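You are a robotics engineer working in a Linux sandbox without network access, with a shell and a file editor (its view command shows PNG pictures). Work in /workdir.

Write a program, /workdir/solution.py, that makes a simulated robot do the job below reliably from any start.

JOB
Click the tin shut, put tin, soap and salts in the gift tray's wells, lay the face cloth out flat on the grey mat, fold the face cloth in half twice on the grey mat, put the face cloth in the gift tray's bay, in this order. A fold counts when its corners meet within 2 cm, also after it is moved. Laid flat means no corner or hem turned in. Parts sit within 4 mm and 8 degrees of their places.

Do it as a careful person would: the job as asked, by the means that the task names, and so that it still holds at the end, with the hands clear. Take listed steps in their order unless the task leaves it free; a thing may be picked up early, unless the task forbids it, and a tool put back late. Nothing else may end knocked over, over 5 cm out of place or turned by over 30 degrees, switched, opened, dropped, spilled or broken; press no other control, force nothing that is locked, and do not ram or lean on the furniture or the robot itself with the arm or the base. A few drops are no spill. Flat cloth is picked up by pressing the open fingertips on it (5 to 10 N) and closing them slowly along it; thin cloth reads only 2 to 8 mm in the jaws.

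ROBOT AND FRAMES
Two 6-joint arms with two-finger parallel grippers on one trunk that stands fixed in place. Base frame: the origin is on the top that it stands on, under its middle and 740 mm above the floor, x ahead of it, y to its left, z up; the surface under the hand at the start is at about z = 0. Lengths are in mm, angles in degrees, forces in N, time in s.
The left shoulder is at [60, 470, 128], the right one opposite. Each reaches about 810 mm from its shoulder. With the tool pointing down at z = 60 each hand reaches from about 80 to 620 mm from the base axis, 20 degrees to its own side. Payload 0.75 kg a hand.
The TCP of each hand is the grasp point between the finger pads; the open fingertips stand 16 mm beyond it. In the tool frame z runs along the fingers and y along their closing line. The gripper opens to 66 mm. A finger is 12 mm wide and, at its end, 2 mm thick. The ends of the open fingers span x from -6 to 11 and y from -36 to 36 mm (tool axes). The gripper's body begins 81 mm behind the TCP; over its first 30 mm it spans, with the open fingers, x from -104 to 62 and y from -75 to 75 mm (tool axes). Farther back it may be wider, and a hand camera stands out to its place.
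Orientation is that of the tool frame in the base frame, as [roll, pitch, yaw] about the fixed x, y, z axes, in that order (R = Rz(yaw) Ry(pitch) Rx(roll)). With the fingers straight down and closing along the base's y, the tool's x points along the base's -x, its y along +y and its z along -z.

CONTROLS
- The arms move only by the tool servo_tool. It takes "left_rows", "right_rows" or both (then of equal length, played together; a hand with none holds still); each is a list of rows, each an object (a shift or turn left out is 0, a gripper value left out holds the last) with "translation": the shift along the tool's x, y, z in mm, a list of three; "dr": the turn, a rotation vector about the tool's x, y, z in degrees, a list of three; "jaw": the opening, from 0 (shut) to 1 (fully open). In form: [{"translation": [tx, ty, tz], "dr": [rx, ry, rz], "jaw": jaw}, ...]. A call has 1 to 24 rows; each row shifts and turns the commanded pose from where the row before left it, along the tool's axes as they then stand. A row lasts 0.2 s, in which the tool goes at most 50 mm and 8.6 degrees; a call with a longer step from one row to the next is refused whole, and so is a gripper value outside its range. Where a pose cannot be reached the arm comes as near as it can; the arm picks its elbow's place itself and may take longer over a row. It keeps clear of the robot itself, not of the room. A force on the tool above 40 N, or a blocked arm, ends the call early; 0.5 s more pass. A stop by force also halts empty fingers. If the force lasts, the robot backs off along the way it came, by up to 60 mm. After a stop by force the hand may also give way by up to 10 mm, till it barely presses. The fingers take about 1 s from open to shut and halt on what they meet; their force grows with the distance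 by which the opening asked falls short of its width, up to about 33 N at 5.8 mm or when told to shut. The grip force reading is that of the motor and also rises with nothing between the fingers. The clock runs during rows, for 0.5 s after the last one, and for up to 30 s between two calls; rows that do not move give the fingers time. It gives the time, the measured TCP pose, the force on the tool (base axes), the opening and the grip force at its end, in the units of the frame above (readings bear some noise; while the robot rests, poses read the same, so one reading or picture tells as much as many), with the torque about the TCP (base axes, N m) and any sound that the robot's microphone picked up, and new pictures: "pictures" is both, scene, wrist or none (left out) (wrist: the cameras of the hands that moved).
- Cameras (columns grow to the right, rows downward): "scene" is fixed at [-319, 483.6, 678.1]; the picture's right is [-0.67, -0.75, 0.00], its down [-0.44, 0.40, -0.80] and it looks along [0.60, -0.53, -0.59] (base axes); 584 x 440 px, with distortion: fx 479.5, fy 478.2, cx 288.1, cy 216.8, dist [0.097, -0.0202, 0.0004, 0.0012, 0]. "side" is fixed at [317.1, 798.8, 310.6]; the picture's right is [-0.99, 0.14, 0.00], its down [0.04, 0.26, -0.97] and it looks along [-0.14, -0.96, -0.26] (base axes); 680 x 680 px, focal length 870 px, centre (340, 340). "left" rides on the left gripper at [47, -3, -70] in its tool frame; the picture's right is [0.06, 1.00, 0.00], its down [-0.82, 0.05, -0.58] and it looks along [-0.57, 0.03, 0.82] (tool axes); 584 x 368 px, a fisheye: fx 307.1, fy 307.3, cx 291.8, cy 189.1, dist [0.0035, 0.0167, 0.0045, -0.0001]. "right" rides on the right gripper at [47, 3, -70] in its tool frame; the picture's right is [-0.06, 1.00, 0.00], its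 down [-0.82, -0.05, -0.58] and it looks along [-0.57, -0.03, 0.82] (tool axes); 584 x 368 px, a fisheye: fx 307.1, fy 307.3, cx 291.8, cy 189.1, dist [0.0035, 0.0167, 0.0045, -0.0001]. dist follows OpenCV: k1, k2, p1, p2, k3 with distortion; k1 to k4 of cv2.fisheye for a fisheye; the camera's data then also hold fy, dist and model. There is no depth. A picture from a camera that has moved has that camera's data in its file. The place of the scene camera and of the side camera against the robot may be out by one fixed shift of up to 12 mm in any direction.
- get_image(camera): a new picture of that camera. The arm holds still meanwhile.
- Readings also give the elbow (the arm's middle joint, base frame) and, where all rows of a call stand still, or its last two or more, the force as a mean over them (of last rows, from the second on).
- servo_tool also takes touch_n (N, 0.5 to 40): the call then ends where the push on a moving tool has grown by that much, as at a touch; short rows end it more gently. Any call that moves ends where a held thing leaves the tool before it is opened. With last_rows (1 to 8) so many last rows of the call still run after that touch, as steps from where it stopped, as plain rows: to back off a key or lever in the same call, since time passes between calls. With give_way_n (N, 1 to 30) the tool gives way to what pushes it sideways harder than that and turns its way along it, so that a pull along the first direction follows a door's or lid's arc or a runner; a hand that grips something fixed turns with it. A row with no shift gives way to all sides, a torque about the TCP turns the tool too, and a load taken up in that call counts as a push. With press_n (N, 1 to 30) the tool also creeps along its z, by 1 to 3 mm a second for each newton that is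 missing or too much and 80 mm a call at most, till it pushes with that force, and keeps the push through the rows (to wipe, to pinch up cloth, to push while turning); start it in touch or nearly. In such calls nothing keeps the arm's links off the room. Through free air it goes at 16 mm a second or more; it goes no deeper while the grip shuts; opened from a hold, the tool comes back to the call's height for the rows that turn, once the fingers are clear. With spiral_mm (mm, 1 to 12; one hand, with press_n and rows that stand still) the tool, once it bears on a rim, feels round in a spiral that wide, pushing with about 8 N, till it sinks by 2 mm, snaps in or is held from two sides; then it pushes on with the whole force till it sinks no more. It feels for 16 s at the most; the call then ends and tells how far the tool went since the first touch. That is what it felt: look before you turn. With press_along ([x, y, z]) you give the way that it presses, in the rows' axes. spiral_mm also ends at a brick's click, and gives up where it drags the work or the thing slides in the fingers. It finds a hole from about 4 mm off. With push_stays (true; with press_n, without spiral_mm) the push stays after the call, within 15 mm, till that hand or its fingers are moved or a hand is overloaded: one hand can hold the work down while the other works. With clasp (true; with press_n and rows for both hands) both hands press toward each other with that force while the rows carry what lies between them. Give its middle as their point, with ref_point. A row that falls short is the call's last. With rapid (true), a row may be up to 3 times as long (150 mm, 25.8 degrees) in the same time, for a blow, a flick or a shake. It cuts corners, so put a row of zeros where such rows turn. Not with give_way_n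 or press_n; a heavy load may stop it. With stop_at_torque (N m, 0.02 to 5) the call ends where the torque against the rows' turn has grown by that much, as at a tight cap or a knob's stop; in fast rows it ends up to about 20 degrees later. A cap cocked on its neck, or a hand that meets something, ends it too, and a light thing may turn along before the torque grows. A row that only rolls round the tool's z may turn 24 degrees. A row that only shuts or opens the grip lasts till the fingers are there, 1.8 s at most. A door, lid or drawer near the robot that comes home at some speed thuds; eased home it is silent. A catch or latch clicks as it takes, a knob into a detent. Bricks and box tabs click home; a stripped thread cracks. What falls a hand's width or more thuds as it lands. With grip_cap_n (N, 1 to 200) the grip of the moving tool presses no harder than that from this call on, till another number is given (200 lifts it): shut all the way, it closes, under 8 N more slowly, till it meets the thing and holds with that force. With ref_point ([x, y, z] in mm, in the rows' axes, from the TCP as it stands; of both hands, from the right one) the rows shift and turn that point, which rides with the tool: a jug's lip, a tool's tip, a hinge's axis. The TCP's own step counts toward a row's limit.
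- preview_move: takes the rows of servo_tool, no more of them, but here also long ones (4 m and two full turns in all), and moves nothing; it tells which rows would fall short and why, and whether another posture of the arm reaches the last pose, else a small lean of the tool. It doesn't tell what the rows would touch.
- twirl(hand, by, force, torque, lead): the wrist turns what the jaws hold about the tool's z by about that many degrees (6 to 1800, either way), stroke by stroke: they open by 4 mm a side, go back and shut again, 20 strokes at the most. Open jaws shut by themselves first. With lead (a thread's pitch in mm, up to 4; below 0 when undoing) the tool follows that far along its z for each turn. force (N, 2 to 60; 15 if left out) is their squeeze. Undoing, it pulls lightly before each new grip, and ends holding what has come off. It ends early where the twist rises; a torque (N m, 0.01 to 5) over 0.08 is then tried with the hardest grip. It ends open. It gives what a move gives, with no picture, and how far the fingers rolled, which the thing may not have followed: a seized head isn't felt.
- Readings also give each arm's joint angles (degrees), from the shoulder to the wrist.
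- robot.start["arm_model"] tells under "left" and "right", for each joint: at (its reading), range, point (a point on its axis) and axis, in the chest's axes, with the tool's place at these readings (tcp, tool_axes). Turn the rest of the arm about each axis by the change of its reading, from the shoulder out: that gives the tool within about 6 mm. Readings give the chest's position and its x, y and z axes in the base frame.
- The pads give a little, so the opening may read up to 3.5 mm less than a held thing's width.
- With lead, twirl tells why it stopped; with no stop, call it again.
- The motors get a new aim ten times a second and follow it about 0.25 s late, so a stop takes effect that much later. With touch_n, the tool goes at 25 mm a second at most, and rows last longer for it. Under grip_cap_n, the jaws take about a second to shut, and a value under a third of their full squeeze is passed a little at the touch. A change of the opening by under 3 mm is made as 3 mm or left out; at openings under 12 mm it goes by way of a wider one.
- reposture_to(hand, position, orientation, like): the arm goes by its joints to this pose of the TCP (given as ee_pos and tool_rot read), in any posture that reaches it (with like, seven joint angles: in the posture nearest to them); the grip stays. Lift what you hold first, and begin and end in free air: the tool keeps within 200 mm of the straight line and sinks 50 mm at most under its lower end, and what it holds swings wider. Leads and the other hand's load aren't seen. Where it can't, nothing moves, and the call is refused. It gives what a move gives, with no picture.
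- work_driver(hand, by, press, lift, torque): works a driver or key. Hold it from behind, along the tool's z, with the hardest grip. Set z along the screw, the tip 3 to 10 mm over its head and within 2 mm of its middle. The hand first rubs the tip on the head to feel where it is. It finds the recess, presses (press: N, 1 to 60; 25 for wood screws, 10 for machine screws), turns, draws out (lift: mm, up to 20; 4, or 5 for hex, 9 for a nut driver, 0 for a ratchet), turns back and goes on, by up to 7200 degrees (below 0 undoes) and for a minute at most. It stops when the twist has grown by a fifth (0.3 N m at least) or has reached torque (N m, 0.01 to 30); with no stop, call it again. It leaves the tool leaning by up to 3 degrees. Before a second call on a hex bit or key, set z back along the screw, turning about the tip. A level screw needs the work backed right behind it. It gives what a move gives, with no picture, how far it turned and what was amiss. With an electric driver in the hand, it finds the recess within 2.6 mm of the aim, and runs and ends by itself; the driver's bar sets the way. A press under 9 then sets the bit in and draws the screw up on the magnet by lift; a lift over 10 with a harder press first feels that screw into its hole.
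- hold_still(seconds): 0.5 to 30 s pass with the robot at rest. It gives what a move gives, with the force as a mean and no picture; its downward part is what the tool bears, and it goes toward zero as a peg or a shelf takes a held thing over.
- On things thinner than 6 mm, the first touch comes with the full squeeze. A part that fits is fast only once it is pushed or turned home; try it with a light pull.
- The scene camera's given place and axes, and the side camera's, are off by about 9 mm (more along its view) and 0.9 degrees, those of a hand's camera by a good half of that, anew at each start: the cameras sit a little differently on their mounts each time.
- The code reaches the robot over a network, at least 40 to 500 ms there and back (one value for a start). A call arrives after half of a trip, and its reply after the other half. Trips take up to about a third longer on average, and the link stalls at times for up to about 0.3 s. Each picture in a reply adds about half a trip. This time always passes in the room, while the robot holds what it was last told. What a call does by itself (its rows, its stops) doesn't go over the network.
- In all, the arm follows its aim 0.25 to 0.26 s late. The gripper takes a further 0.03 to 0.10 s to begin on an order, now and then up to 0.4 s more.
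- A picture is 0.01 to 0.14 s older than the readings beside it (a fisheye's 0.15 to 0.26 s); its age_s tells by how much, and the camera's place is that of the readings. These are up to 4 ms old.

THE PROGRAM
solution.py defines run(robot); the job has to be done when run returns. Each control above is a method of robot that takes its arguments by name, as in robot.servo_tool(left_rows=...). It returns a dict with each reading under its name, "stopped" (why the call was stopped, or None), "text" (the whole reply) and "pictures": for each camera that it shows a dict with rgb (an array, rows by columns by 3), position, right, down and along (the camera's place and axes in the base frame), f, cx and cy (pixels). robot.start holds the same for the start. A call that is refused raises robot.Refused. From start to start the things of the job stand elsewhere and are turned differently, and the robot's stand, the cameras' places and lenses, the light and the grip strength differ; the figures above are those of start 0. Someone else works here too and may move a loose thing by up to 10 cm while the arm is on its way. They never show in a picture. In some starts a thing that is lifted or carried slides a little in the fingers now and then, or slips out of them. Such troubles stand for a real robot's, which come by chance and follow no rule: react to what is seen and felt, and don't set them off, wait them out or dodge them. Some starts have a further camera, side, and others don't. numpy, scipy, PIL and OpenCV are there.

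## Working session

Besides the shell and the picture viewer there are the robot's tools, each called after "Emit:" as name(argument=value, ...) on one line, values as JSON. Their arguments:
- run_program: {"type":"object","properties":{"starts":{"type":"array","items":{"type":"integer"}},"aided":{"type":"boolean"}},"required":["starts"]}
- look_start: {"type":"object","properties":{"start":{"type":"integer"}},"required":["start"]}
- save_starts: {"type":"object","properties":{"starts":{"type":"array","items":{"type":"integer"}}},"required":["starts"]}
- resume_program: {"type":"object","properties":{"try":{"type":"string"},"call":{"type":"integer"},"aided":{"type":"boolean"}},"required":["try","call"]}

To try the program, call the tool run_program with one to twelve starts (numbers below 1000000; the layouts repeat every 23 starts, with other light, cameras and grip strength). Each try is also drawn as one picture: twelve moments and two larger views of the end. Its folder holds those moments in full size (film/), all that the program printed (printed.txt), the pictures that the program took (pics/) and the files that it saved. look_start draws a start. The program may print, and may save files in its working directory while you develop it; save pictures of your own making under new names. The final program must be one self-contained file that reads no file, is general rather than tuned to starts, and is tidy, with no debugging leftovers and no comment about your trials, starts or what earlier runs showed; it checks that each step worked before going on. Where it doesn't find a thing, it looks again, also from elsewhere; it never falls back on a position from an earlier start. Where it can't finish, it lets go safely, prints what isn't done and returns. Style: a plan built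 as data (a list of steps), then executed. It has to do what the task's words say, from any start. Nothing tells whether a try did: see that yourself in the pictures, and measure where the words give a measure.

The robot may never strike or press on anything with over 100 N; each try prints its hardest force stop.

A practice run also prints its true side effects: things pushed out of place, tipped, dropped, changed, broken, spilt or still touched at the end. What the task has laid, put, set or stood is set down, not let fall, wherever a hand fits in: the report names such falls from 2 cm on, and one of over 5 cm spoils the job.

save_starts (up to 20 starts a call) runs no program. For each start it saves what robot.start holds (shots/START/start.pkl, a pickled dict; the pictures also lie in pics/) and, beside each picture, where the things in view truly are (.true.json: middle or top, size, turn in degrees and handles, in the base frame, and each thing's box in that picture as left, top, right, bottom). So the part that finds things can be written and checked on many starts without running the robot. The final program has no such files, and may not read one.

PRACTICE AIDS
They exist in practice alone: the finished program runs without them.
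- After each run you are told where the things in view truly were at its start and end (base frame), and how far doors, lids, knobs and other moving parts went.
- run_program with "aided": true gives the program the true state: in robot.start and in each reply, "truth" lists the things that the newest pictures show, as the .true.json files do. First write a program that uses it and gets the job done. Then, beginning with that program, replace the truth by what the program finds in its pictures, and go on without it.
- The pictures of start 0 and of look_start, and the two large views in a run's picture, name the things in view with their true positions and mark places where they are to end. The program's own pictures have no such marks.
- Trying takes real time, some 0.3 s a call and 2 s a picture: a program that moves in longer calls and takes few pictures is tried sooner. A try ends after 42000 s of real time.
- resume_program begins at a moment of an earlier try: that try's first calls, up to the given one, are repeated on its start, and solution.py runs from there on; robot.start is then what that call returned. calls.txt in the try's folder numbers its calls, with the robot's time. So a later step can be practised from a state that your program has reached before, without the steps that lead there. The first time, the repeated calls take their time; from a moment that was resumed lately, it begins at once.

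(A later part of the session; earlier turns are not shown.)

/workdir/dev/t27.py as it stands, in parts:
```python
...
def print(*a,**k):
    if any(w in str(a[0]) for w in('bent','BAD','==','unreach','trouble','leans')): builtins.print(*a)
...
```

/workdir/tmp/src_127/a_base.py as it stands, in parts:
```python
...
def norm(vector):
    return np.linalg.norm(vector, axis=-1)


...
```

Emit:
run_program(starts=[801,802,803,804,805,806,807,808,809,810,811,812])

```text
start 801: the program ran to its end; ended at 550 s after 205 calls; force stops 0; side effects: none; picture: runs/141_start801/film.png
truly, at the start (base frame, mm): scrub tin middle [145.0, 180.0, 23.0], turned 111.0 degrees; soap bar middle [197.0, 306.0, 20.0], turned 103.0 degrees; bath salt tube middle [107.0, 272.0, 37.0], turned 111.0 degrees; tin lid middle [235.0, 217.0, 12.0], turned 111.0 degrees; face cloth middle [306.0, -510.0, 22.0], its own corners [[280.0, -579.0, 7.0], [360.0, -519.0, 3.0], [319.0, -368.0, 3.0], [214.0, -569.0, 4.0]], 33% lying open; grey mat top [135.0, -160.0, 0.0], turned 90.0 degrees; gift tray's bay top [176.0, 246.0, 6.0], turned 111.0 degrees; gift tray middle [138.0, 231.0, 12.0], turned 111.0 degrees; cotton bud pot middle [625.0, -430.0, 48.0], turned -75.0 degrees
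truly, at the end (base frame, mm): scrub tin middle [63.0, 128.0, 29.0], turned 107.0 degrees; soap bar middle [36.0, 199.0, 28.0], turned 112.0 degrees; bath salt tube middle [11.0, 263.0, 37.0], turned 111.0 degrees; tin lid middle [63.0, 128.0, 44.0], turned 112.0 degrees; face cloth middle [170.0, 239.0, 18.0], its own corners [[93.0, 283.0, 29.0], [90.0, 291.0, 18.0], [104.0, 300.0, 16.0], [92.0, 291.0, 11.0]], 26% lying open; grey mat top [135.0, -160.0, 0.0], turned 90.0 degrees; gift tray's bay top [176.0, 246.0, 6.0], turned 111.0 degrees; gift tray middle [138.0, 231.0, 12.0], turned 111.0 degrees; cotton bud pot middle [625.0, -430.0, 48.0], turned -75.0 degrees; jar candle middle [615.0, -550.0, 45.0], turned -100.0 degrees

start 802: the program ran to its end; ended at 579 s after 225 calls; force stops 0; side effects: none; picture: runs/141_start802/film.png
truly, at the start (base frame, mm): scrub tin middle [237.0, 86.0, 23.0], turned 91.0 degrees; soap bar middle [329.0, 185.0, 20.0], turned 83.0 degrees; bath salt tube middle [233.0, 186.0, 37.0], turned 91.0 degrees; tin lid middle [334.0, 89.0, 12.0], turned 91.0 degrees; face cloth middle [276.0, -354.0, 21.0], its own corners [[263.0, -429.0, 5.0], [332.0, -355.0, 3.0], [277.0, -213.0, 3.0], [189.0, -424.0, 4.0]], 34% lying open; grey mat top [185.0, -60.0, 0.0], turned 90.0 degrees; gift tray's bay top [289.0, 137.0, 6.0], turned 91.0 degrees; gift tray middle [248.0, 136.0, 12.0], turned 91.0 degrees; cotton bud pot middle [675.0, -330.0, 48.0], turned -75.0 degrees; jar candle middle [665.0, -450.0, 45.0], turned -100.0 degrees
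truly, at the end (base frame, mm): scrub tin middle [141.0, 60.0, 29.0], turned 90.0 degrees; soap bar middle [140.0, 135.0, 28.0], turned 91.0 degrees; bath salt tube middle [138.0, 204.0, 37.0], turned 75.0 degrees; tin lid middle [141.0, 60.0, 44.0], turned 91.0 degrees; face cloth middle [279.0, 126.0, 18.0], its own corners [[239.0, 200.0, 29.0], [243.0, 215.0, 23.0], [243.0, 210.0, 15.0], [223.0, 202.0, 11.0]], 27% lying open; grey mat top [185.0, -60.0, 0.0], turned 90.0 degrees; gift tray's bay top [287.0, 130.0, 6.0], turned 91.0 degrees; gift tray middle [246.0, 129.0, 12.0], turned 91.0 degrees; jar candle middle [665.0, -450.0, 45.0], turned -100.0 degrees

start 803: the program ran to its end; ended at 583 s after 213 calls; force stops 0; side effects: none; picture: runs/141_start803/film.png
truly, at the start (base frame, mm): scrub tin middle [278.0, 207.0, 23.0], turned -171.0 degrees; soap bar middle [167.0, 285.0, 20.0], turned -179.0 degrees; bath salt tube middle [180.0, 190.0, 37.0], turned -171.0 degrees; tin lid middle [262.0, 302.0, 12.0], turned -171.0 degrees; face cloth middle [271.0, -425.0, 22.0], its own corners [[253.0, -497.0, 7.0], [325.0, -427.0, 3.0], [278.0, -285.0, 3.0], [185.0, -492.0, 5.0]], 33% lying open; grey mat top [135.0, -160.0, 0.0], turned 90.0 degrees; gift tray's bay top [221.0, 252.0, 6.0], turned -171.0 degrees; gift tray middle [227.0, 211.0, 12.0], turned -171.0 degrees; cotton bud pot middle [625.0, -430.0, 48.0], turned -75.0 degrees; body gel board middle [495.0, -225.0, -201.0], turned -90.0 degrees
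truly, at the end (base frame, mm): scrub tin middle [310.0, 117.0, 29.0], turned -178.0 degrees; soap bar middle [236.0, 106.0, 28.0], turned -171.0 degrees; bath salt tube middle [168.0, 95.0, 37.0], turned -171.0 degrees; tin lid middle [310.0, 117.0, 44.0], turned -171.0 degrees; face cloth middle [273.0, -227.0, 12.0], its own corners [[232.0, -151.0, 23.0], [234.0, -140.0, 16.0], [238.0, -139.0, 11.0], [228.0, -142.0, 7.0]], 27% lying open; grey mat top [135.0, -160.0, 0.0], turned 90.0 degrees; gift tray's bay top [221.0, 251.0, 6.0], turned -171.0 degrees; gift tray middle [227.0, 211.0, 12.0], turned -171.0 degrees; cotton bud pot middle [625.0, -430.0, 48.0], turned -75.0 degrees; jar candle middle [615.0, -550.0, 45.0], turned -100.0 degrees
could not bring the face cloth into the left hand's reach: the folded face cloth is out of reach
could not bring the face cloth into the left hand's reach: the folded face cloth is out of reach
could not bring the face cloth into the left hand's reach: the folded face cloth is out of reach
could not bring the face cloth into the left hand's reach: the folded face cloth is out of reach
could not bring the face cloth into the left hand's reach: the folded face cloth is out of reach
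not done: bring the face cloth into the left hand's reach; put the face cloth in the bay; have the gift tray where it stood; have the face cloth still folded

start 804: the program ran to its end; ended at 609 s after 224 calls; force stops 0; side effects: none; picture: runs/141_start804/film.png
truly, at the start (base frame, mm): scrub tin middle [305.0, 185.0, 23.0], turned -144.0 degrees; soap bar middle [170.0, 205.0, 20.0], turned -152.0 degrees; bath salt tube middle [225.0, 125.0, 37.0], turned -144.0 degrees; tin lid middle [246.0, 263.0, 12.0], turned -144.0 degrees; face cloth middle [366.0, -539.0, 22.0], its own corners [[317.0, -595.0, 5.0], [410.0, -564.0, 3.0], [430.0, -412.0, 3.0], [266.0, -567.0, 4.0]], 32% lying open; grey mat top [185.0, -210.0, 0.0], turned 90.0 degrees; gift tray's bay top [233.0, 199.0, 6.0], turned -144.0 degrees; gift tray middle [257.0, 166.0, 12.0], turned -144.0 degrees
truly, at the end (base frame, mm): scrub tin middle [375.0, 118.0, 29.0], turned -147.0 degrees; soap bar middle [314.0, 76.0, 28.0], turned -144.0 degrees; bath salt tube middle [257.0, 36.0, 37.0], turned -144.0 degrees; tin lid middle [375.0, 118.0, 44.0], turned -156.0 degrees; face cloth middle [238.0, 191.0, 18.0], its own corners [[163.0, 229.0, 30.0], [148.0, 236.0, 18.0], [155.0, 240.0, 12.0], [160.0, 221.0, 9.0]], 27% lying open; grey mat top [185.0, -210.0, 0.0], turned 90.0 degrees; gift tray's bay top [233.0, 199.0, 6.0], turned -144.0 degrees; gift tray middle [257.0, 166.0, 12.0], turned -144.0 degrees; cotton bud pot middle [675.0, -480.0, 48.0], turned -75.0 degrees

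start 805: the program ran to its end; ended at 596 s after 201 calls; force stops 0; side effects: none; picture: runs/141_start805/film.png
truly, at the start (base frame, mm): scrub tin middle [314.0, 137.0, 23.0], turned 147.0 degrees; soap bar middle [282.0, 269.0, 20.0], turned 139.0 degrees; bath salt tube middle [228.0, 189.0, 37.0], turned 147.0 degrees; tin lid middle [364.0, 220.0, 12.0], turned 147.0 degrees; face cloth middle [283.0, -546.0, 22.0], its own corners [[252.0, -615.0, 6.0], [335.0, -558.0, 3.0], [316.0, -409.0, 3.0], [188.0, -594.0, 5.0]], 33% lying open; grey mat top [185.0, -160.0, 0.0], turned 90.0 degrees; gift tray's bay top [300.0, 209.0, 6.0], turned 147.0 degrees; gift tray middle [278.0, 174.0, 12.0], turned 147.0 degrees; cotton bud pot middle [675.0, -430.0, 48.0], turned -75.0 degrees
truly, at the end (base frame, mm): scrub tin middle [278.0, 49.0, 29.0], turned 145.0 degrees; soap bar middle [216.0, 88.0, 28.0], turned 148.0 degrees; bath salt tube middle [156.0, 126.0, 37.0], turned 147.0 degrees; tin lid middle [278.0, 49.0, 44.0], turned 147.0 degrees; face cloth middle [295.0, 209.0, 18.0], its own corners [[297.0, 293.0, 29.0], [309.0, 302.0, 22.0], [308.0, 299.0, 16.0], [294.0, 304.0, 12.0]], 27% lying open; grey mat top [185.0, -160.0, 0.0], turned 90.0 degrees; gift tray's bay top [300.0, 209.0, 6.0], turned 147.0 degrees; gift tray middle [278.0, 174.0, 12.0], turned 147.0 degrees; cotton bud pot middle [675.0, -430.0, 48.0], turned -75.0 degrees

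start 806: the program ran to its end; ended at 540 s after 202 calls; force stops 0; side effects: none; picture: runs/141_start806/film.png
truly, at the start (base frame, mm): scrub tin middle [242.0, 87.0, 23.0], turned 88.0 degrees; soap bar middle [340.0, 181.0, 20.0], turned 80.0 degrees; bath salt tube middle [244.0, 187.0, 37.0], turned 88.0 degrees; tin lid middle [339.0, 85.0, 12.0], turned 88.0 degrees; face cloth middle [306.0, -437.0, 22.0], its own corners [[272.0, -508.0, 3.0], [355.0, -454.0, 3.0], [352.0, -302.0, 3.0], [209.0, -481.0, 4.0]], 33% lying open; grey mat top [185.0, -110.0, 0.0], turned 90.0 degrees; gift tray's bay top [297.0, 135.0, 6.0], turned 88.0 degrees; gift tray middle [256.0, 136.0, 12.0], turned 88.0 degrees
truly, at the end (base frame, mm): scrub tin middle [148.0, 72.0, 29.0], turned 88.0 degrees; soap bar middle [149.0, 146.0, 28.0], turned 88.0 degrees; bath salt tube middle [152.0, 216.0, 37.0], turned 87.0 degrees; tin lid middle [148.0, 72.0, 44.0], turned 89.0 degrees; face cloth middle [285.0, 133.0, 18.0], its own corners [[236.0, 204.0, 30.0], [242.0, 217.0, 24.0], [244.0, 215.0, 17.0], [232.0, 209.0, 12.0]], 26% lying open; grey mat top [185.0, -110.0, 0.0], turned 90.0 degrees; gift tray's bay top [297.0, 135.0, 6.0], turned 88.0 degrees; gift tray middle [256.0, 136.0, 12.0], turned 88.0 degrees; cotton bud pot middle [675.0, -380.0, 48.0], turned -75.0 degrees; jar candle middle [665.0, -500.0, 45.0], turned -100.0 degrees

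start 807: the program ran to its end; ended at 579 s after 213 calls; force stops 0; side effects: none; picture: runs/141_start807/film.png
truly, at the start (base frame, mm): scrub tin middle [237.0, 244.0, 23.0], turned 31.0 degrees; soap bar middle [369.0, 215.0, 20.0], turned 23.0 degrees; bath salt tube middle [322.0, 298.0, 37.0], turned 31.0 degrees; tin lid middle [289.0, 162.0, 12.0], turned 31.0 degrees; face cloth middle [350.0, -419.0, 20.0], its own corners [[304.0, -480.0, 3.0], [398.0, -448.0, 3.0], [419.0, -292.0, 3.0], [246.0, -448.0, 4.0]], 35% lying open; grey mat top [185.0, -110.0, 0.0], turned 90.0 degrees; gift tray's bay top [307.0, 225.0, 6.0], turned 31.0 degrees; gift tray middle [286.0, 260.0, 12.0], turned 31.0 degrees
truly, at the end (base frame, mm): scrub tin middle [173.0, 317.0, 29.0], turned 30.0 degrees; soap bar middle [236.0, 355.0, 28.0], turned 31.0 degrees; bath salt tube middle [296.0, 390.0, 37.0], turned 30.0 degrees; tin lid middle [173.0, 317.0, 44.0], turned 30.0 degrees; face cloth middle [304.0, 217.0, 18.0], its own corners [[218.0, 240.0, 29.0], [214.0, 258.0, 23.0], [218.0, 259.0, 15.0], [224.0, 248.0, 9.0]], 27% lying open; grey mat top [185.0, -110.0, 0.0], turned 90.0 degrees; gift tray's bay top [307.0, 225.0, 6.0], turned 31.0 degrees; gift tray middle [286.0, 260.0, 12.0], turned 31.0 degrees; cotton bud pot middle [675.0, -380.0, 48.0], turned -75.0 degrees; jar candle middle [665.0, -500.0, 45.0], turned -100.0 degrees

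start 808: the program ran to its end; ended at 505 s after 195 calls; force stops 0; side effects: none; picture: runs/141_start808/film.png
truly, at the start (base frame, mm): scrub tin middle [267.0, 243.0, 23.0], turned -96.0 degrees; soap bar middle [163.0, 155.0, 20.0], turned -104.0 degrees; bath salt tube middle [259.0, 143.0, 37.0], turned -96.0 degrees; tin lid middle [170.0, 251.0, 12.0], turned -96.0 degrees; face cloth middle [283.0, -552.0, 21.0], its own corners [[271.0, -627.0, 5.0], [336.0, -551.0, 3.0], [285.0, -411.0, 3.0], [194.0, -623.0, 4.0]], 34% lying open; grey mat top [185.0, -210.0, 0.0], turned 90.0 degrees; gift tray's bay top [209.0, 198.0, 6.0], turned -96.0 degrees; gift tray middle [250.0, 194.0, 12.0], turned -96.0 degrees
truly, at the end (base frame, mm): scrub tin middle [361.0, 251.0, 29.0], turned -94.0 degrees; soap bar middle [355.0, 177.0, 28.0], turned -96.0 degrees; bath salt tube middle [347.0, 108.0, 37.0], turned -96.0 degrees; tin lid middle [361.0, 251.0, 44.0], turned -93.0 degrees; face cloth middle [200.0, 199.0, 18.0], its own corners [[157.0, 274.0, 30.0], [163.0, 287.0, 22.0], [161.0, 287.0, 15.0], [155.0, 277.0, 10.0]], 26% lying open; grey mat top [185.0, -210.0, 0.0], turned 90.0 degrees; gift tray's bay top [209.0, 198.0, 6.0], turned -96.0 degrees; gift tray middle [250.0, 194.0, 12.0], turned -96.0 degrees

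start 809: the program ran to its end; ended at 627 s after 222 calls; force stops 0; side effects: none; picture: runs/141_start809/film.png
truly, at the start (base frame, mm): scrub tin middle [204.0, 263.0, 23.0], turned -86.0 degrees; soap bar middle [118.0, 158.0, 20.0], turned -94.0 degrees; bath salt tube middle [213.0, 163.0, 37.0], turned -86.0 degrees; tin lid middle [108.0, 254.0, 12.0], turned -86.0 degrees; face cloth middle [310.0, -505.0, 20.0], its own corners [[286.0, -575.0, 4.0], [364.0, -515.0, 3.0], [335.0, -363.0, 3.0], [205.0, -560.0, 4.0]], 35% lying open; grey mat top [185.0, -210.0, 0.0], turned 90.0 degrees; gift tray's bay top [155.0, 209.0, 6.0], turned -86.0 degrees; gift tray middle [196.0, 212.0, 12.0], turned -86.0 degrees; cotton bud pot middle [675.0, -480.0, 48.0], turned -75.0 degrees; jar candle middle [665.0, -600.0, 45.0], turned -100.0 degrees
truly, at the end (base frame, mm): scrub tin middle [296.0, 287.0, 29.0], turned -89.0 degrees; soap bar middle [301.0, 214.0, 28.0], turned -86.0 degrees; bath salt tube middle [307.0, 145.0, 37.0], turned -86.0 degrees; tin lid middle [296.0, 287.0, 44.0], turned -87.0 degrees; face cloth middle [152.0, 206.0, 18.0], its own corners [[96.0, 276.0, 30.0], [102.0, 290.0, 22.0], [100.0, 285.0, 14.0], [96.0, 270.0, 9.0]], 27% lying open; grey mat top [185.0, -210.0, 0.0], turned 90.0 degrees; gift tray's bay top [155.0, 209.0, 6.0], turned -86.0 degrees; gift tray middle [196.0, 212.0, 12.0], turned -86.0 degrees; cotton bud pot middle [675.0, -480.0, 48.0], turned -75.0 degrees

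start 810: the program ran to its end; ended at 555 s after 205 calls; force stops 0; side effects: none; picture: runs/141_start810/film.png
truly, at the start (base frame, mm): scrub tin middle [288.0, 172.0, 23.0], turned 105.0 degrees; soap bar middle [354.0, 290.0, 20.0], turned 97.0 degrees; bath salt tube middle [261.0, 268.0, 37.0], turned 105.0 degrees; tin lid middle [381.0, 198.0, 12.0], turned 105.0 degrees; face cloth middle [271.0, -333.0, 21.0], its own corners [[260.0, -407.0, 5.0], [327.0, -338.0, 3.0], [285.0, -192.0, 3.0], [179.0, -399.0, 5.0]], 35% lying open; grey mat top [185.0, -60.0, 0.0], turned 90.0 degrees; gift tray's bay top [327.0, 233.0, 6.0], turned 105.0 degrees; gift tray middle [287.0, 223.0, 12.0], turned 105.0 degrees; cotton bud pot middle [675.0, -330.0, 48.0], turned -75.0 degrees
truly, at the end (base frame, mm): scrub tin middle [201.0, 132.0, 29.0], turned 103.0 degrees; soap bar middle [182.0, 202.0, 28.0], turned 105.0 degrees; bath salt tube middle [165.0, 270.0, 37.0], turned 103.0 degrees; tin lid middle [201.0, 132.0, 44.0], turned 105.0 degrees; face cloth middle [323.0, 226.0, 18.0], its own corners [[250.0, 278.0, 29.0], [249.0, 292.0, 18.0], [264.0, 292.0, 15.0], [252.0, 284.0, 11.0]], 27% lying open; grey mat top [185.0, -60.0, 0.0], turned 90.0 degrees; gift tray's bay top [327.0, 233.0, 6.0], turned 105.0 degrees; gift tray middle [287.0, 223.0, 12.0], turned 105.0 degrees; jar candle middle [665.0, -450.0, 45.0], turned -100.0 degrees; cotton bud pot middle [675.0, -330.0, 48.0], turned -75.0 degrees

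start 811: the program ran to its end; ended at 718 s after 242 calls; force stops 0; side effects: none; picture: runs/141_start811/film.png
truly, at the start (base frame, mm): scrub tin middle [285.0, 184.0, 23.0], turned -172.0 degrees; soap bar middle [176.0, 264.0, 20.0], turned 180.0 degrees; bath salt tube middle [186.0, 169.0, 37.0], turned -172.0 degrees; tin lid middle [270.0, 280.0, 12.0], turned -172.0 degrees; face cloth middle [277.0, -406.0, 22.0], its own corners [[249.0, -476.0, 6.0], [329.0, -418.0, 3.0], [301.0, -267.0, 3.0], [179.0, -457.0, 4.0]], 33% lying open; grey mat top [185.0, -110.0, 0.0], turned 90.0 degrees; gift tray's bay top [229.0, 230.0, 6.0], turned -172.0 degrees; gift tray middle [234.0, 189.0, 12.0], turned -172.0 degrees; cotton bud pot middle [675.0, -380.0, 48.0], turned -75.0 degrees
truly, at the end (base frame, mm): scrub tin middle [315.0, 94.0, 29.0], turned -179.0 degrees; soap bar middle [240.0, 82.0, 28.0], turned -173.0 degrees; bath salt tube middle [171.0, 74.0, 37.0], turned -172.0 degrees; tin lid middle [315.0, 94.0, 44.0], turned -173.0 degrees; face cloth middle [222.0, 229.0, 18.0], its own corners [[161.0, 292.0, 29.0], [164.0, 305.0, 21.0], [165.0, 302.0, 15.0], [158.0, 295.0, 10.0]], 26% lying open; grey mat top [185.0, -110.0, 0.0], turned 90.0 degrees; gift tray's bay top [229.0, 230.0, 6.0], turned -172.0 degrees; gift tray middle [234.0, 189.0, 12.0], turned -172.0 degrees; cotton bud pot middle [675.0, -380.0, 48.0], turned -75.0 degrees

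start 812: the program ran to its end; ended at 581 s after 202 calls; force stops 0; side effects: none; picture: runs/141_start812/film.png
truly, at the start (base frame, mm): scrub tin middle [304.0, 177.0, 23.0], turned -175.0 degrees; soap bar middle [198.0, 263.0, 20.0], turned 177.0 degrees; bath salt tube middle [204.0, 167.0, 37.0], turned -175.0 degrees; tin lid middle [294.0, 274.0, 12.0], turned -175.0 degrees; face cloth middle [316.0, -575.0, 21.0], its own corners [[284.0, -648.0, 5.0], [366.0, -592.0, 3.0], [358.0, -439.0, 3.0], [210.0, -613.0, 5.0]], 34% lying open; grey mat top [185.0, -210.0, 0.0], turned 90.0 degrees; gift tray's bay top [250.0, 226.0, 6.0], turned -175.0 degrees; gift tray middle [253.0, 185.0, 12.0], turned -175.0 degrees
truly, at the end (base frame, mm): scrub tin middle [330.0, 86.0, 29.0], turned -177.0 degrees; soap bar middle [254.0, 78.0, 28.0], turned -175.0 degrees; bath salt tube middle [185.0, 73.0, 37.0], turned -177.0 degrees; tin lid middle [330.0, 86.0, 44.0], turned -174.0 degrees; face cloth middle [242.0, 222.0, 18.0], its own corners [[179.0, 284.0, 28.0], [181.0, 298.0, 22.0], [184.0, 292.0, 15.0], [179.0, 287.0, 10.0]], 28% lying open; grey mat top [185.0, -210.0, 0.0], turned 90.0 degrees; gift tray's bay top [250.0, 226.0, 6.0], turned -175.0 degrees; gift tray middle [253.0, 185.0, 12.0], turned -175.0 degrees; cotton bud pot middle [675.0, -480.0, 48.0], turned -75.0 degrees
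```

```bash
cd /workdir; cat tmp/r105.py | head -5; cat dev/addrun.py; cat > tmp/c141.py <<'E'
import numpy as np, itertools
C={801:[[93,283],[90,291],[104,300],[92,291]],802:[[239,200],[243,215],[243,210],[223,202]],803:[[232,-151],[234,-140],[238,-139],[228,-142]],804:[[163,229],[148,236],[155,240],[160,221]],805:[[297,293],[309,302],[308,299],[294,304]],806:[[236,204],[242,217],[244,215],[232,209]],807:[[218,240],[214,258],[218,259],[224,248]],808:[[157,274],[163,287],[161,287],[155,277]],809:[[96,276],[102,290],[100,285],[96,270]],810:[[250,278],[249,292],[264,292],[252,284]],811:[[161,292],[164,305],[165,302],[158,295]],812:[[179,284],[181,298],[184,292],[179,287]]}
for s,c in C.items():
    c=np.array(c,float); d={(i,j):np.linalg.norm(c[i]-c[j]) for i,j in itertools.combinations(range(4),2)}
    k=max(d,key=d.get); print(s,'%.1f'%d[k],k)
E
python3 tmp/c141.py; for s in 801 802 803 804 805 806 807 808 809 810 811 812; do echo $s; cat runs/141_start$s/printed.txt; done
```

```text
R=[
(736,(278,174,147),(277,48),(215,89,147),(156,126),[[288,288,27],[288,297,11],[293,288,9],[296,271,9]],(302,199)),
(737,(256,136,88),(148,73),(151,146,88),(152,216),[[236,196,31],[227,204,22],[239,206,17],[229,196,10]],(295,132)),
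(738,(286,260,31),(173,315),(237,353,31),(295,390),[[233,245,33],[222,249,22],[225,242,14],[226,233,11]],(313,221)),
(739,(250,194,-96),(362,250),(355,177,-95),(347,108),[[160,267,38],[156,280,31],[167,279,21],[156,271,10]],(207,196)),
import sys,numpy as np
run=int(sys.argv[1]); exec(open('/workdir/tmp/r%d.py'%run).read())
exec(open('/workdir/dev/t94.py').read().split('if __name__')[0]); judge([r[:6] for r in R])
s=open('/workdir/dev/ends.py').read()
if 'ENDS[%d]'%run not in s: open('/workdir/dev/ends.py','a').write('\nENDS[%d]=%r\n'%(run,{r[0]:(r[6],r[5]) for r in R}))
exec(open('/workdir/dev/t104.py').read().split('if __name__')[0])
for r,v in zip(R,data([run])[1]): print(r[0],'p t A B',f(v),'%.1f'%mx(v))
801 20.2 (0, 2)
802 23.9 (1, 3)
803 13.4 (0, 2)
804 19.6 (2, 3)
805 15.1 (1, 3)
806 14.3 (0, 1)
807 19.0 (0, 2)
808 14.3 (0, 1)
809 20.9 (1, 3)
810 19.8 (0, 2)
811 13.3 (0, 1)
812 14.1 (0, 1)
801
802
803
could not bring the face cloth into the left hand's reach: the folded face cloth is out of reach
could not bring the face cloth into the left hand's reach: the folded face cloth is out of reach
could not bring the face cloth into the left hand's reach: the folded face cloth is out of reach
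could not bring the face cloth into the left hand's reach: the folded face cloth is out of reach
could not bring the face cloth into the left hand's reach: the folded face cloth is out of reach
not done: bring the face cloth into the left hand's reach; put the face cloth in the bay; have the gift tray where it stood; have the face cloth still folded
804
805
806
807
808
809
810
811
812
```

View /workdir/runs/141_start803/film.png

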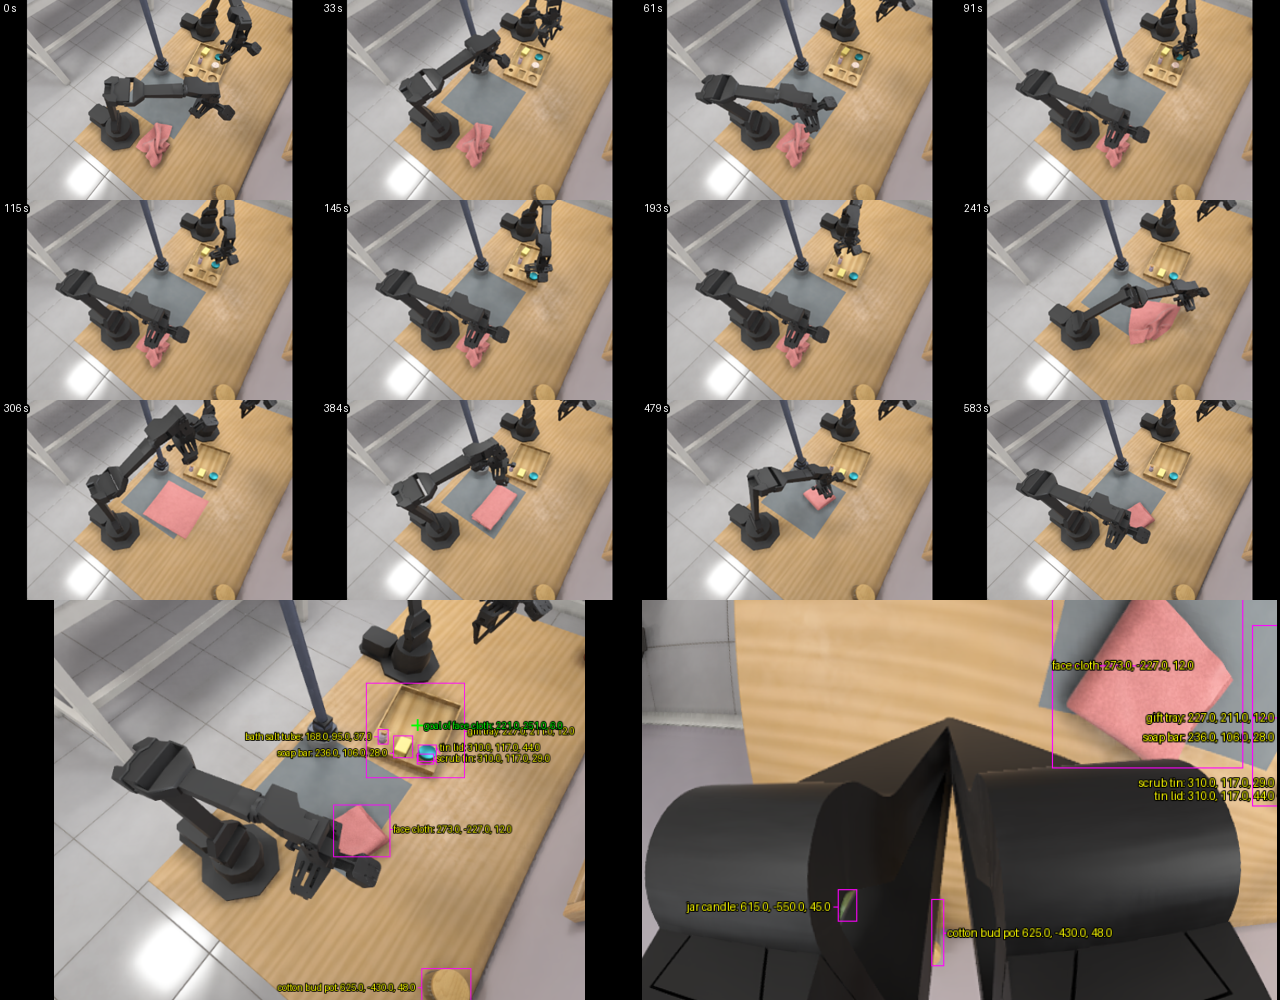

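```bash
cd /workdir; cat > tmp/r141.py <<'E'
R=[
(801,(138,231,111),(63,128),(36,199,112),(11,263),[[93,283,29],[90,291,18],[104,300,16],[92,291,11]],(170,239)),
(802,(246,129,91),(141,60),(140,135,91),(138,204),[[239,200,29],[243,215,23],[243,210,15],[223,202,11]],(279,126)),
(804,(257,166,-144),(375,118),(314,76,-144),(257,36),[[163,229,30],[148,236,18],[155,240,12],[160,221,9]],(238,191)),
(805,(278,174,147),(278,49),(216,88,148),(156,126),[[297,293,29],[309,302,22],[308,299,16],[294,304,12]],(295,209)),
(806,(256,136,88),(148,72),(149,146,88),(152,216),[[236,204,30],[242,217,24],[244,215,17],[232,209,12]],(285,133)),
(807,(286,260,31),(173,317),(236,355,31),(296,390),[[218,240,29],[214,258,23],[218,259,15],[224,248,9]],(304,217)),
(808,(250,194,-96),(361,251),(355,177,-96),(347,108),[[157,274,30],[163,287,22],[161,287,15],[155,277,10]],(200,199)),
(809,(196,212,-86),(296,287),(301,214,-86),(307,145),[[96,276,30],[102,290,22],[100,285,14],[96,270,9]],(152,206)),
(810,(287,223,105),(201,132),(182,202,105),(165,270),[[250,278,29],[249,292,18],[264,292,15],[252,284,11]],(323,226)),
(811,(234,189,-172),(315,94),(240,82,-173),(171,74),[[161,292,29],[164,305,21],[165,302,15],[158,295,10]],(222,229)),
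(812,(253,185,-175),(330,86),(254,78,-175),(185,73),[[179,284,28],[181,298,22],[184,292,15],[179,287,10]],(242,222)),
]
E
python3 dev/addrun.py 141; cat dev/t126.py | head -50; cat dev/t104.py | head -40
```

```text
801 wells [2.5 0.8 1.3] soap turn 1 | corners planar 20.2 3d 24.1 to mean 12.7 outside bay -27
802 wells [0.2 0.9 1.1] soap turn 0 | corners planar 23.9 3d 26.7 to mean 14.8 outside bay -18
804 wells [2.2 0.4 0.9] soap turn 0 | corners planar 19.6 3d 22.7 to mean 11.1 outside bay -23
805 wells [1.6 1.8 0.7] soap turn 1 | corners planar 15.1 3d 20.5 to mean 9.2 outside bay -20
806 wells [0.8 1.5 0.8] soap turn 0 | corners planar 14.3 3d 19.1 to mean 7.7 outside bay -24
807 wells [1.2 1.5 0.6] soap turn 0 | corners planar 19.0 3d 23.6 to mean 11.3 outside bay -27
808 wells [2.  1.1 0.8] soap turn 0 | corners planar 14.3 3d 20.3 to mean 7.5 outside bay -21
809 wells [1.3 2.  1.4] soap turn 0 | corners planar 20.9 3d 24.6 to mean 10.6 outside bay -20
810 wells [1.5 0.9 1. ] soap turn 0 | corners planar 19.8 3d 24.2 to mean 11.6 outside bay -28
811 wells [0.7 2.1 2.6] soap turn -1 | corners planar 13.3 3d 19.5 to mean 6.8 outside bay -19
812 wells [1.3 1.5 1.5] soap turn 0 | corners planar 14.1 3d 18.2 to mean 7.8 outside bay -25
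801 p t A B  -7  -8  -8   2   7  13 20.2
802 p t A B   4   7 -16   1  14  17 23.9
804 p t A B   3  -1 -11  12  20   1 19.6
805 p t A B  -1   4 -15  -1   7  13 15.1
806 p t A B  -1   1 -14  -3   9  10 14.3
807 p t A B  -2  -6 -18  -3  12  -1 19.0
808 p t A B  -1   2 -14  -2  11   3 14.3
809 p t A B   6   0 -15  -4  15   2 20.9
810 p t A B  -2  -9 -14   0   7  13 19.8
811 p t A B   0   1 -13  -2   7   6 13.3
812 p t A B   1  -2 -14  -1   5   5 14.1
import glob,pickle,sys,re
src=''.join(open(f).read() for f in sorted(glob.glob('/workdir/src/[a-y]_*.py')))
exec('\n'.join(l for l in src.split('\n') if not l.endswith('# DEBUG'))); exec(open('/workdir/dev/snap.py').read())
np.set_printoptions(suppress=True,linewidth=200,precision=0)
class R: pass
seen=set()
for f in sorted(glob.glob('/workdir/runs/*/snap_10.pkl'))[::-1]:
    run,s=map(int,re.findall(r'(\d+)_start(\d+)',f)[0])
    if run<94 or run==96 or s%23 in seen: continue
    seen.add(s%23); r=R(); r.start=pickle.load(open(f.replace('snap_10','log'),'rb'))['out']
    F=restore(r,run,s,'10'); sc=F.scoop()
    try:
        lack=F.lack_of_room(42); sc=F.scoop(lack); sq=F.view.sheet
        path=F.way_into_bay(sc.lift()[-1],sc.way,sq.middle-sq.corners[2]-sc.way*48)
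        F.hands.reach(F.right,stance(sq.middle+sc.way*(40+lack),0,F.right.outward(sq.middle)))
        print(s%23,s,sq.corners[2],round(bearing(sc.way)),'lack',lack,F.lack_of_room(28),'J',F.left.posture(sc.at(0))[0],'tray',F.world.tray[:2,3],round(bearing(F.world.tray[:,0])),'grip',round(sc.yaw),'end',path[-1],'lean',[round(norm(F.hands.reach(F.left,p)[4:])) for p in sc.lift()],'mat',F.world.mat[:2,3])
    except Trouble as e: print(s%23,s,e)
import sys,re,glob,numpy as np,itertools
exec(open('/workdir/dev/t48.py').read().split('import os')[0]); exec(open('/workdir/dev/ends.py').read())
vec=lambda Q:np.r_[(Q[:2].mean(0)-Q[2:].mean(0)),(Q[0]-Q[1]),(Q[2]-Q[3])]
def cor(v): m,A,B=v[...,:2],v[...,2:4],v[...,4:]; return np.stack([m+A/2,m-A/2,B/2,-B/2],-2)
def mx(v): Q=cor(v); return np.linalg.norm(Q[...,:,None,:]-Q[...,None,:,:],axis=-1).max((-1,-2))
def data(runs):
    M,B=[],[]
    for r in runs:
        if r in ENDS:
            for s,(m,C) in ENDS[r].items():
                C=np.array(C,float); o=C[:,:2].mean(0)-m; a=np.arctan2(o[1],o[0])-np.pi/4
                al=np.array([np.cos(a),np.sin(a)]); ac=np.array([al[1],-al[0]]); B.append(vec((C[:,:2]-C[:,:2].mean(0))@np.array([al,ac]).T))
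            continue
        for d in sorted(glob.glob('/workdir/runs/%03d_*'%r)):
            T=[l[1:].strip() for l in open(d+'/trace.txt') if l.startswith('!')]
            for tag,X in(('wiped',M),('bay',B)):
                l=[four(l) for l in T if l.startswith(tag)]
                if l and l[-1]: X.append(vec(l[-1][1][:,:2]))
    return np.array(M),np.array(B)
if __name__=='__main__':
    M,B=data(list(map(int,sys.argv[1:]))); print('p t A B'); print('mat',len(M),M.mean(0),M.std(0),(mx(M)<=20).mean()); print('bay',len(B),B.mean(0),B.std(0),(mx(B)<=20).mean())
    rng=np.random.default_rng(0); J=lambda X:(X[None]+rng.normal(0,1.3,(150,)+X.shape)).reshape(-1,6); m,b=J(M),J(B)
    def ev(p,t,s,u):
        d=np.r_[p,t,s,s+u,s,s-u]; return (mx(m+d)<=20).mean(),(mx(b+d)<=20).mean()
    print('now',np.round(np.array(ev(0,0,0,0))*100))
    res=sorted(((np.prod(ev(*k)),k) for k in itertools.product((-3,-1.5,0,1.5),(-1.5,0,1.5,3),(-2,-1,0,1),(-6,-4,-2,0))),reverse=True)
    for r,k in res[:10]: print('p t skew over',k,'%.3f'%r,np.round(np.array(ev(*k))*100))
    for k in [(0,0,0,-2),(0,0,0,-4),(0,1.5,0,0),(0,1.5,0,-2)]: print(k,np.round(np.array(ev(*k))*100))
```

```bash
cd /workdir; cat src/d_world.py | sed -n 1,252p
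```

```text
# ---------------------------------------------------------------- looking and calibrating

HAND_POINTS = np.array([[x, y, z] for x, y, z in (
    (3, -36, 12), (3, 36, 12), (3, -50, -45), (3, 50, -45), (25, -75, -85), (25, 75, -85), (-25, -75, -85),
    (-25, 75, -85), (62, 0, -85), (-104, -25, -95), (-104, 25, -95), (-104, 0, -140), (0, 0, -140), (0, 0, -200))])


def room_for_hand(pose, bases):
    """How far a hand at this pose stays from the mast and the arms' bases."""
    points = carry(tool_frame(pose), HAND_POINTS)
    mast = norm(points[:, :2] + np.outer(np.maximum(points[:, 2] - 80, 0), [0.3, 0]))
    room = (mast - np.interp(points[:, 2], [60, 75, 95, 110], [50, 35, 35, 24])).min()
    for base in bases:
        room = min(room, (norm(points[:, :2] - base) - np.where(points[:, 2] < 25, 112, 78)).min())
    return room


def room_between(first, second):
    """How far two hands at these poses stay from each other."""
    way = unit(first[:2] - second[:2])
    near, far = (carry(tool_frame(pose), HAND_POINTS)[:, :2] @ way for pose in (second, first))
    return far.min() - near.max()


class Sighting:
    """A shape seen by a hand's camera, with the arm's readings at that moment."""

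    def __init__(self, arm, thing, fit, play):
        self.arm, self.thing, self.local = arm, thing, fit.local
        self.joints, self.read = arm.joints, arm.read
        spread = 0.36 * np.linalg.inv(fit.information + np.diag([1e-3] * 3 + [1e-2] * 3))
        spread += np.diag(np.repeat(play, 3) ** 2)
        self.whiten = np.linalg.cholesky(np.linalg.inv(spread)).T


class World:
    """Where tray and mat are, and the arms' calibration against them."""

    def __init__(self, rig):
        self.rig = rig
        self.arms = (rig.left, rig.right)
        self.places = {}
        self.sightings = []

    @property
    def tray(self):
        return self.places[TRAY]

    @property
    def mat(self):
        return self.places[MAT]

    def can_stand(self, arm, pose, room=15):
        return room_for_hand(pose, [other.base for other in self.arms]) > room and arm.reaches(pose)

    def headroom(self, pose):
        """How far the hand's body stays above the tray and the filled wells."""
        points = carry(inverse(self.tray) @ tool_frame(pose), HAND_POINTS[2:])
        tops = np.where(outside_box(points, (0, 0), TRAY_SIZE) < 12, TRAY_TOP, 0.0)
        tops[outside_box(points, (0, TIN_WELL[1]), (186, 60)) < 18] = 68
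        return (points[:, 2] - tops).min()

    def rest_pose(self, arm):
        """Out of the other arm's way, high over the table."""
        point = arm.base + [210, -0.1 * arm.base[1]]
        return stance(point, 220, arm.outward(point))

    def park(self, arm, **options):
        rest = self.rest_pose(arm)
        if norm(arm.goal[:3] - rest[:3]) > 5 and not self.travel(arm, rest, **options):
            free = stance(arm.goal[:2] + [60, 0], arm.goal[2] + 80, arm.goal[3])
            if not (self.rig.go(arm, free, speed=80) and self.travel(arm, rest, **options)):
                raise Trouble("the " + arm.side + " arm is held up")

    def within_reach(self, arm, pose):
        """The pose, drawn at its height toward the arm's rest as far as it must be."""
        way = (self.rest_pose(arm) - pose) * [1, 1, 0, 1, 1, 1]
        return next((pose + way * share for share in np.arange(0, 1, 0.04) if arm.reaches(pose + way * share)), pose)

    def travel(self, arm, pose, height=110, speed=220, **options):
        """Go to a pose by way of a safe height."""
        path = []
        if norm(pose[:2] - arm.goal[:2]) > 30:
            first, last = (shifted(end, up=max(height - end[2], 0)) for end in (arm.goal, pose))
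            count = math.ceil(max(norm((last - first)[:3]) / 88, norm((last - first)[3:]) / 21))
            shares = np.linspace(0, 1, count + 1)[int(arm.goal[2] >= height):count + int(pose[2] < height)]
            path = [self.within_reach(arm, first + (last - first) * share) for share in shares]
        return self.rig.go(arm, *path, pose, speed=speed, **options)

    def vantage(self, arm, target, distance, twist, tilt, aim):
        """A pose near the wished one whose camera sees `target` at the angle `aim` from the fingers' line."""
        wishes = sorted(((abs(more) / 30 + abs(lean) / 8 + (1 - near) * 14, more, lean, near)
                         for more in range(-150, 151, 30) for lean in (-16, -8, 0, 8, 16, 32, 48)
                         for near in (1.0, 0.9, 0.8)))
        for _, more, lean, near in wishes:
            yaw = arm.outward(target) + twist + more
            pose = stance((0, 0), 0, yaw, heading(yaw) * (tilt + lean))
            tool = tool_frame(pose)
            sight = tool[:3, :3] @ turn([0, -aim, 0])[:, 2]
            pose[:3] += raised(target, 0) - sight * distance * near - carry(tool, arm.mount[:3, 3])
            if pose[2] > 100 and abs(tilt + lean) < 40 and self.can_stand(arm, pose, 40):
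                return pose
        return None

    def camera(self, arm):
        """The arm's newest picture, placed by the calibration."""
        if arm.side not in self.rig.reply["pictures"]:
            self.rig.stay([arm], 2, pictures="wrist")
        camera = Camera(self.rig.reply["pictures"][arm.side])
        camera.place = arm.true_tool() @ arm.mount
        return camera

    def look(self, arm, target, distance, twist, tilt, aim=30):
        """A picture of the target by that arm's camera, or None if it cannot get there."""
        pose = self.vantage(arm, target, distance, twist, tilt, aim)
        if pose is None:
            return None
        other = self.arms[arm is self.arms[0]]
        if norm(other.goal[:2] - pose[:2]) < 330:
            self.park(other)
        self.travel(arm, pose, rest=2, jaw=FULL_GAP, pictures="wrist")
        return self.camera(arm)

    def clear_for(self, thing, camera):
        """The pixels in which nothing known hides the thing's edges."""
        clear = clear_mask(camera.rgb) & ~ndimage.binary_dilation(cloth_mask(camera.rgb), iterations=4)
        if thing is MAT and TRAY in self.places:
            clear &= ~box_mask(camera, self.tray, TRAY_SIZE, TRAY_TOP, 15)
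        return clear

    def level(self, place):
        return flat_frame(place[0, 3], place[1, 3], bearing(place[:, 0]))

    def discover(self, arm, thing, spots, part):
        """Search the table for a thing, from one spot after another."""
        for spot, twist in spots:
            for enough in (part, 0.7 * part):
                camera = self.look(arm, spot, 430, twist, -28)
                if camera is None:
                    break
                fit = thing.find(camera, self.clear_for(thing, camera))
                if thing.trusts(fit, enough):
                    self.places[thing] = self.level(camera.place @ fit.local)
                    self.note(arm, thing, fit)
                    return True
                if not thing.trusts(fit, 0.2):
                    break
                spot = (camera.place @ fit.local)[:2, 3]
        return False

    def note(self, arm, thing, fit):
        self.sightings.append(Sighting(arm, thing, fit, (0.1, 0.05) if thing is None else (0.7, 0.15)))
        self.adjust()

    def sight(self, arm, thing, camera):
        """Add the picture's view of a thing that is already known to the calibration."""
        clear = self.clear_for(thing, camera)
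        fit = max((thing.fit(camera, self.places[thing], reach, clear) for reach in (8, 24)),
                  key=lambda fit: fit.agreed)
        if thing.trusts(fit, 0.25) and norm((camera.place @ fit.local - self.places[thing])[:3, 3]) < 45:
            self.note(arm, thing, fit)
            return True
        return False

    def follow_tray(self, camera, hidden=False, search=False):
        """Update the tray's place from a picture; False if the picture does not bear it out."""
        clear = clear_mask(camera.rgb) & ~ndimage.binary_dilation(cloth_mask(camera.rgb) | hidden, iterations=4)
        fits = [TRAY.fit(camera, self.tray, reach, clear, True) for reach in (8, 24)]
        if search and max(fit.share for fit in fits) < 0.5:
            fits += [TRAY.fit(camera, place, 12, clear, True) for place in TRAY.search(camera, clear)]
        for fit in sorted(fits, key=lambda fit: -fit.agreed * fit.share):
            place = self.level(camera.place @ fit.local)
            moved = norm((place - self.tray)[:2, 3])
            share, agreed = (0.2, 14) if moved < 2 else (0.28, 20) if moved < 8 else (0.5, 70)
            print("   tray", fit.agreed, "%.2f" % fit.share, (inverse(self.tray) @ place)[:2, 3])  # DEBUG
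            if fit.share > share and fit.agreed > agreed:
                self.places[TRAY] = place
                return True
        return False

    def sight_fingers(self, arm, camera):
        """Tie the camera to the fingertips that it sees."""
        fit = finger_edges(arm.gap).fit(camera, camera.place @ inverse(arm.mount), 8, np.ones(camera.rgb.shape[:2]))
        if fit.share > 0.8:
            self.note(arm, None, fit)

    def adjust(self):
        """Fit joint offsets, camera mounts and the things' places to all sightings."""
        things = list(self.places)
        priors = np.tile([1.0, 0.7, 0.7, 2.5, 2.5, 2.5, 5, 5, 5, 0.5, 0.5, 0.5], 2)

        def unpack(values):
            arms = {arm: (part[:6], arm.given_mount @ nudge(part[6:]))
                    for arm, part in zip(self.arms, values[:24].reshape(2, 12))}
            places = {thing: self.places[thing] @ flat_frame(*part)
                      for thing, part in zip(things, values[24:].reshape(-1, 3))}
            return arms, places

        def misses(values):
            arms, places = unpack(values)
            rows = [values[:24] / priors]
            for seen in self.sightings:
                offsets, mount = arms[seen.arm]
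                expected = inverse(mount)
                if seen.thing is not None:
                    expected = expected @ inverse(seen.arm.correction(seen.joints, offsets) @ seen.read)
                    expected = expected @ places[seen.thing]
                miss = expected @ inverse(seen.local)
                rows.append(seen.whiten @ np.r_[miss[:3, 3], turn_of(miss[:3, :3])])
            return np.concatenate(rows)

        mounts = [inverse(arm.given_mount) @ arm.mount for arm in self.arms]
        values = [np.r_[arm.offsets, mount[:3, 3], turn_of(mount[:3, :3])] for arm, mount in zip(self.arms, mounts)]
        solved = least_squares(misses, np.concatenate(values + [np.zeros(3 * len(things))]),
                               loss="soft_l1", f_scale=2.0, max_nfev=12, ftol=1e-3)
        arms, self.places = unpack(solved.x)
        for arm, (offsets, mount) in arms.items():
            before = arm.pose()
            arm.offsets, arm.mount = offsets, mount
            arm.goal = arm.goal + arm.pose() - before
        print("   adjust", len(self.sightings), "chi %.2f" % np.abs(solved.fun).mean(), np.abs(solved.fun).max().round(1), solved.x[:24], self.tray[:2, 3])  # DEBUG

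    def survey(self):
        """Find tray and mat, and calibrate each arm on several views of them."""
        left, right = self.arms
        for arm in self.arms:
            self.rig.unlock(arm, self.rest_pose(arm))
        self.rig.move({arm: [self.rest_pose(arm)] for arm in self.arms}, speed=220, jaw=FULL_GAP)
        if not self.discover(left, TRAY, [((260, 170), 90), ((260, 20), 150), ((200, 280), -150), ((400, 170), 150),
                                          ((150, 120), 150)], 0.45):
            raise Trouble("the gift tray was not found")
        for distance, twist, tilt in ((350, 150, -25), (260, 60, -5), (240, -30, 0), (330, -130, -15)):
            camera = self.look(left, self.tray[:2, 3], distance, twist, tilt)
            if camera is not None and self.sight(left, TRAY, camera) and tilt >= -5:
                camera.place = left.true_tool() @ left.mount
                self.sight_fingers(left, camera)
        if not self.discover(right, MAT, [((190, -170), -150), ((190, -170), 150), ((300, -250), -150),
                                          ((250, -50), -150), ((250, -350), 150)], 0.5):
            raise Trouble("the grey mat was not found")
        between = (self.tray[:2, 3] + self.mat[:2, 3]) / 2
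        for arm, target, distance, twist, tilt in (
                (right, self.mat[:2, 3], 370, -60, -20), (right, between, 350, 0, 10),
                (right, self.mat[:2, 3], 400, 60, -20), (right, self.mat[:2, 3], 310, 150, -5),
                (left, between, 380, -150, -35), (left, self.mat[:2, 3], 370, 0, 12)):
            camera = self.look(arm, target, distance, twist, tilt)
            for thing in (MAT, TRAY) if camera is not None else ():
                self.sight(arm, thing, camera)
                camera.place = arm.true_tool() @ arm.mount
            if camera is not None and arm is right and tilt >= -5:
                self.sight_fingers(arm, camera)
```

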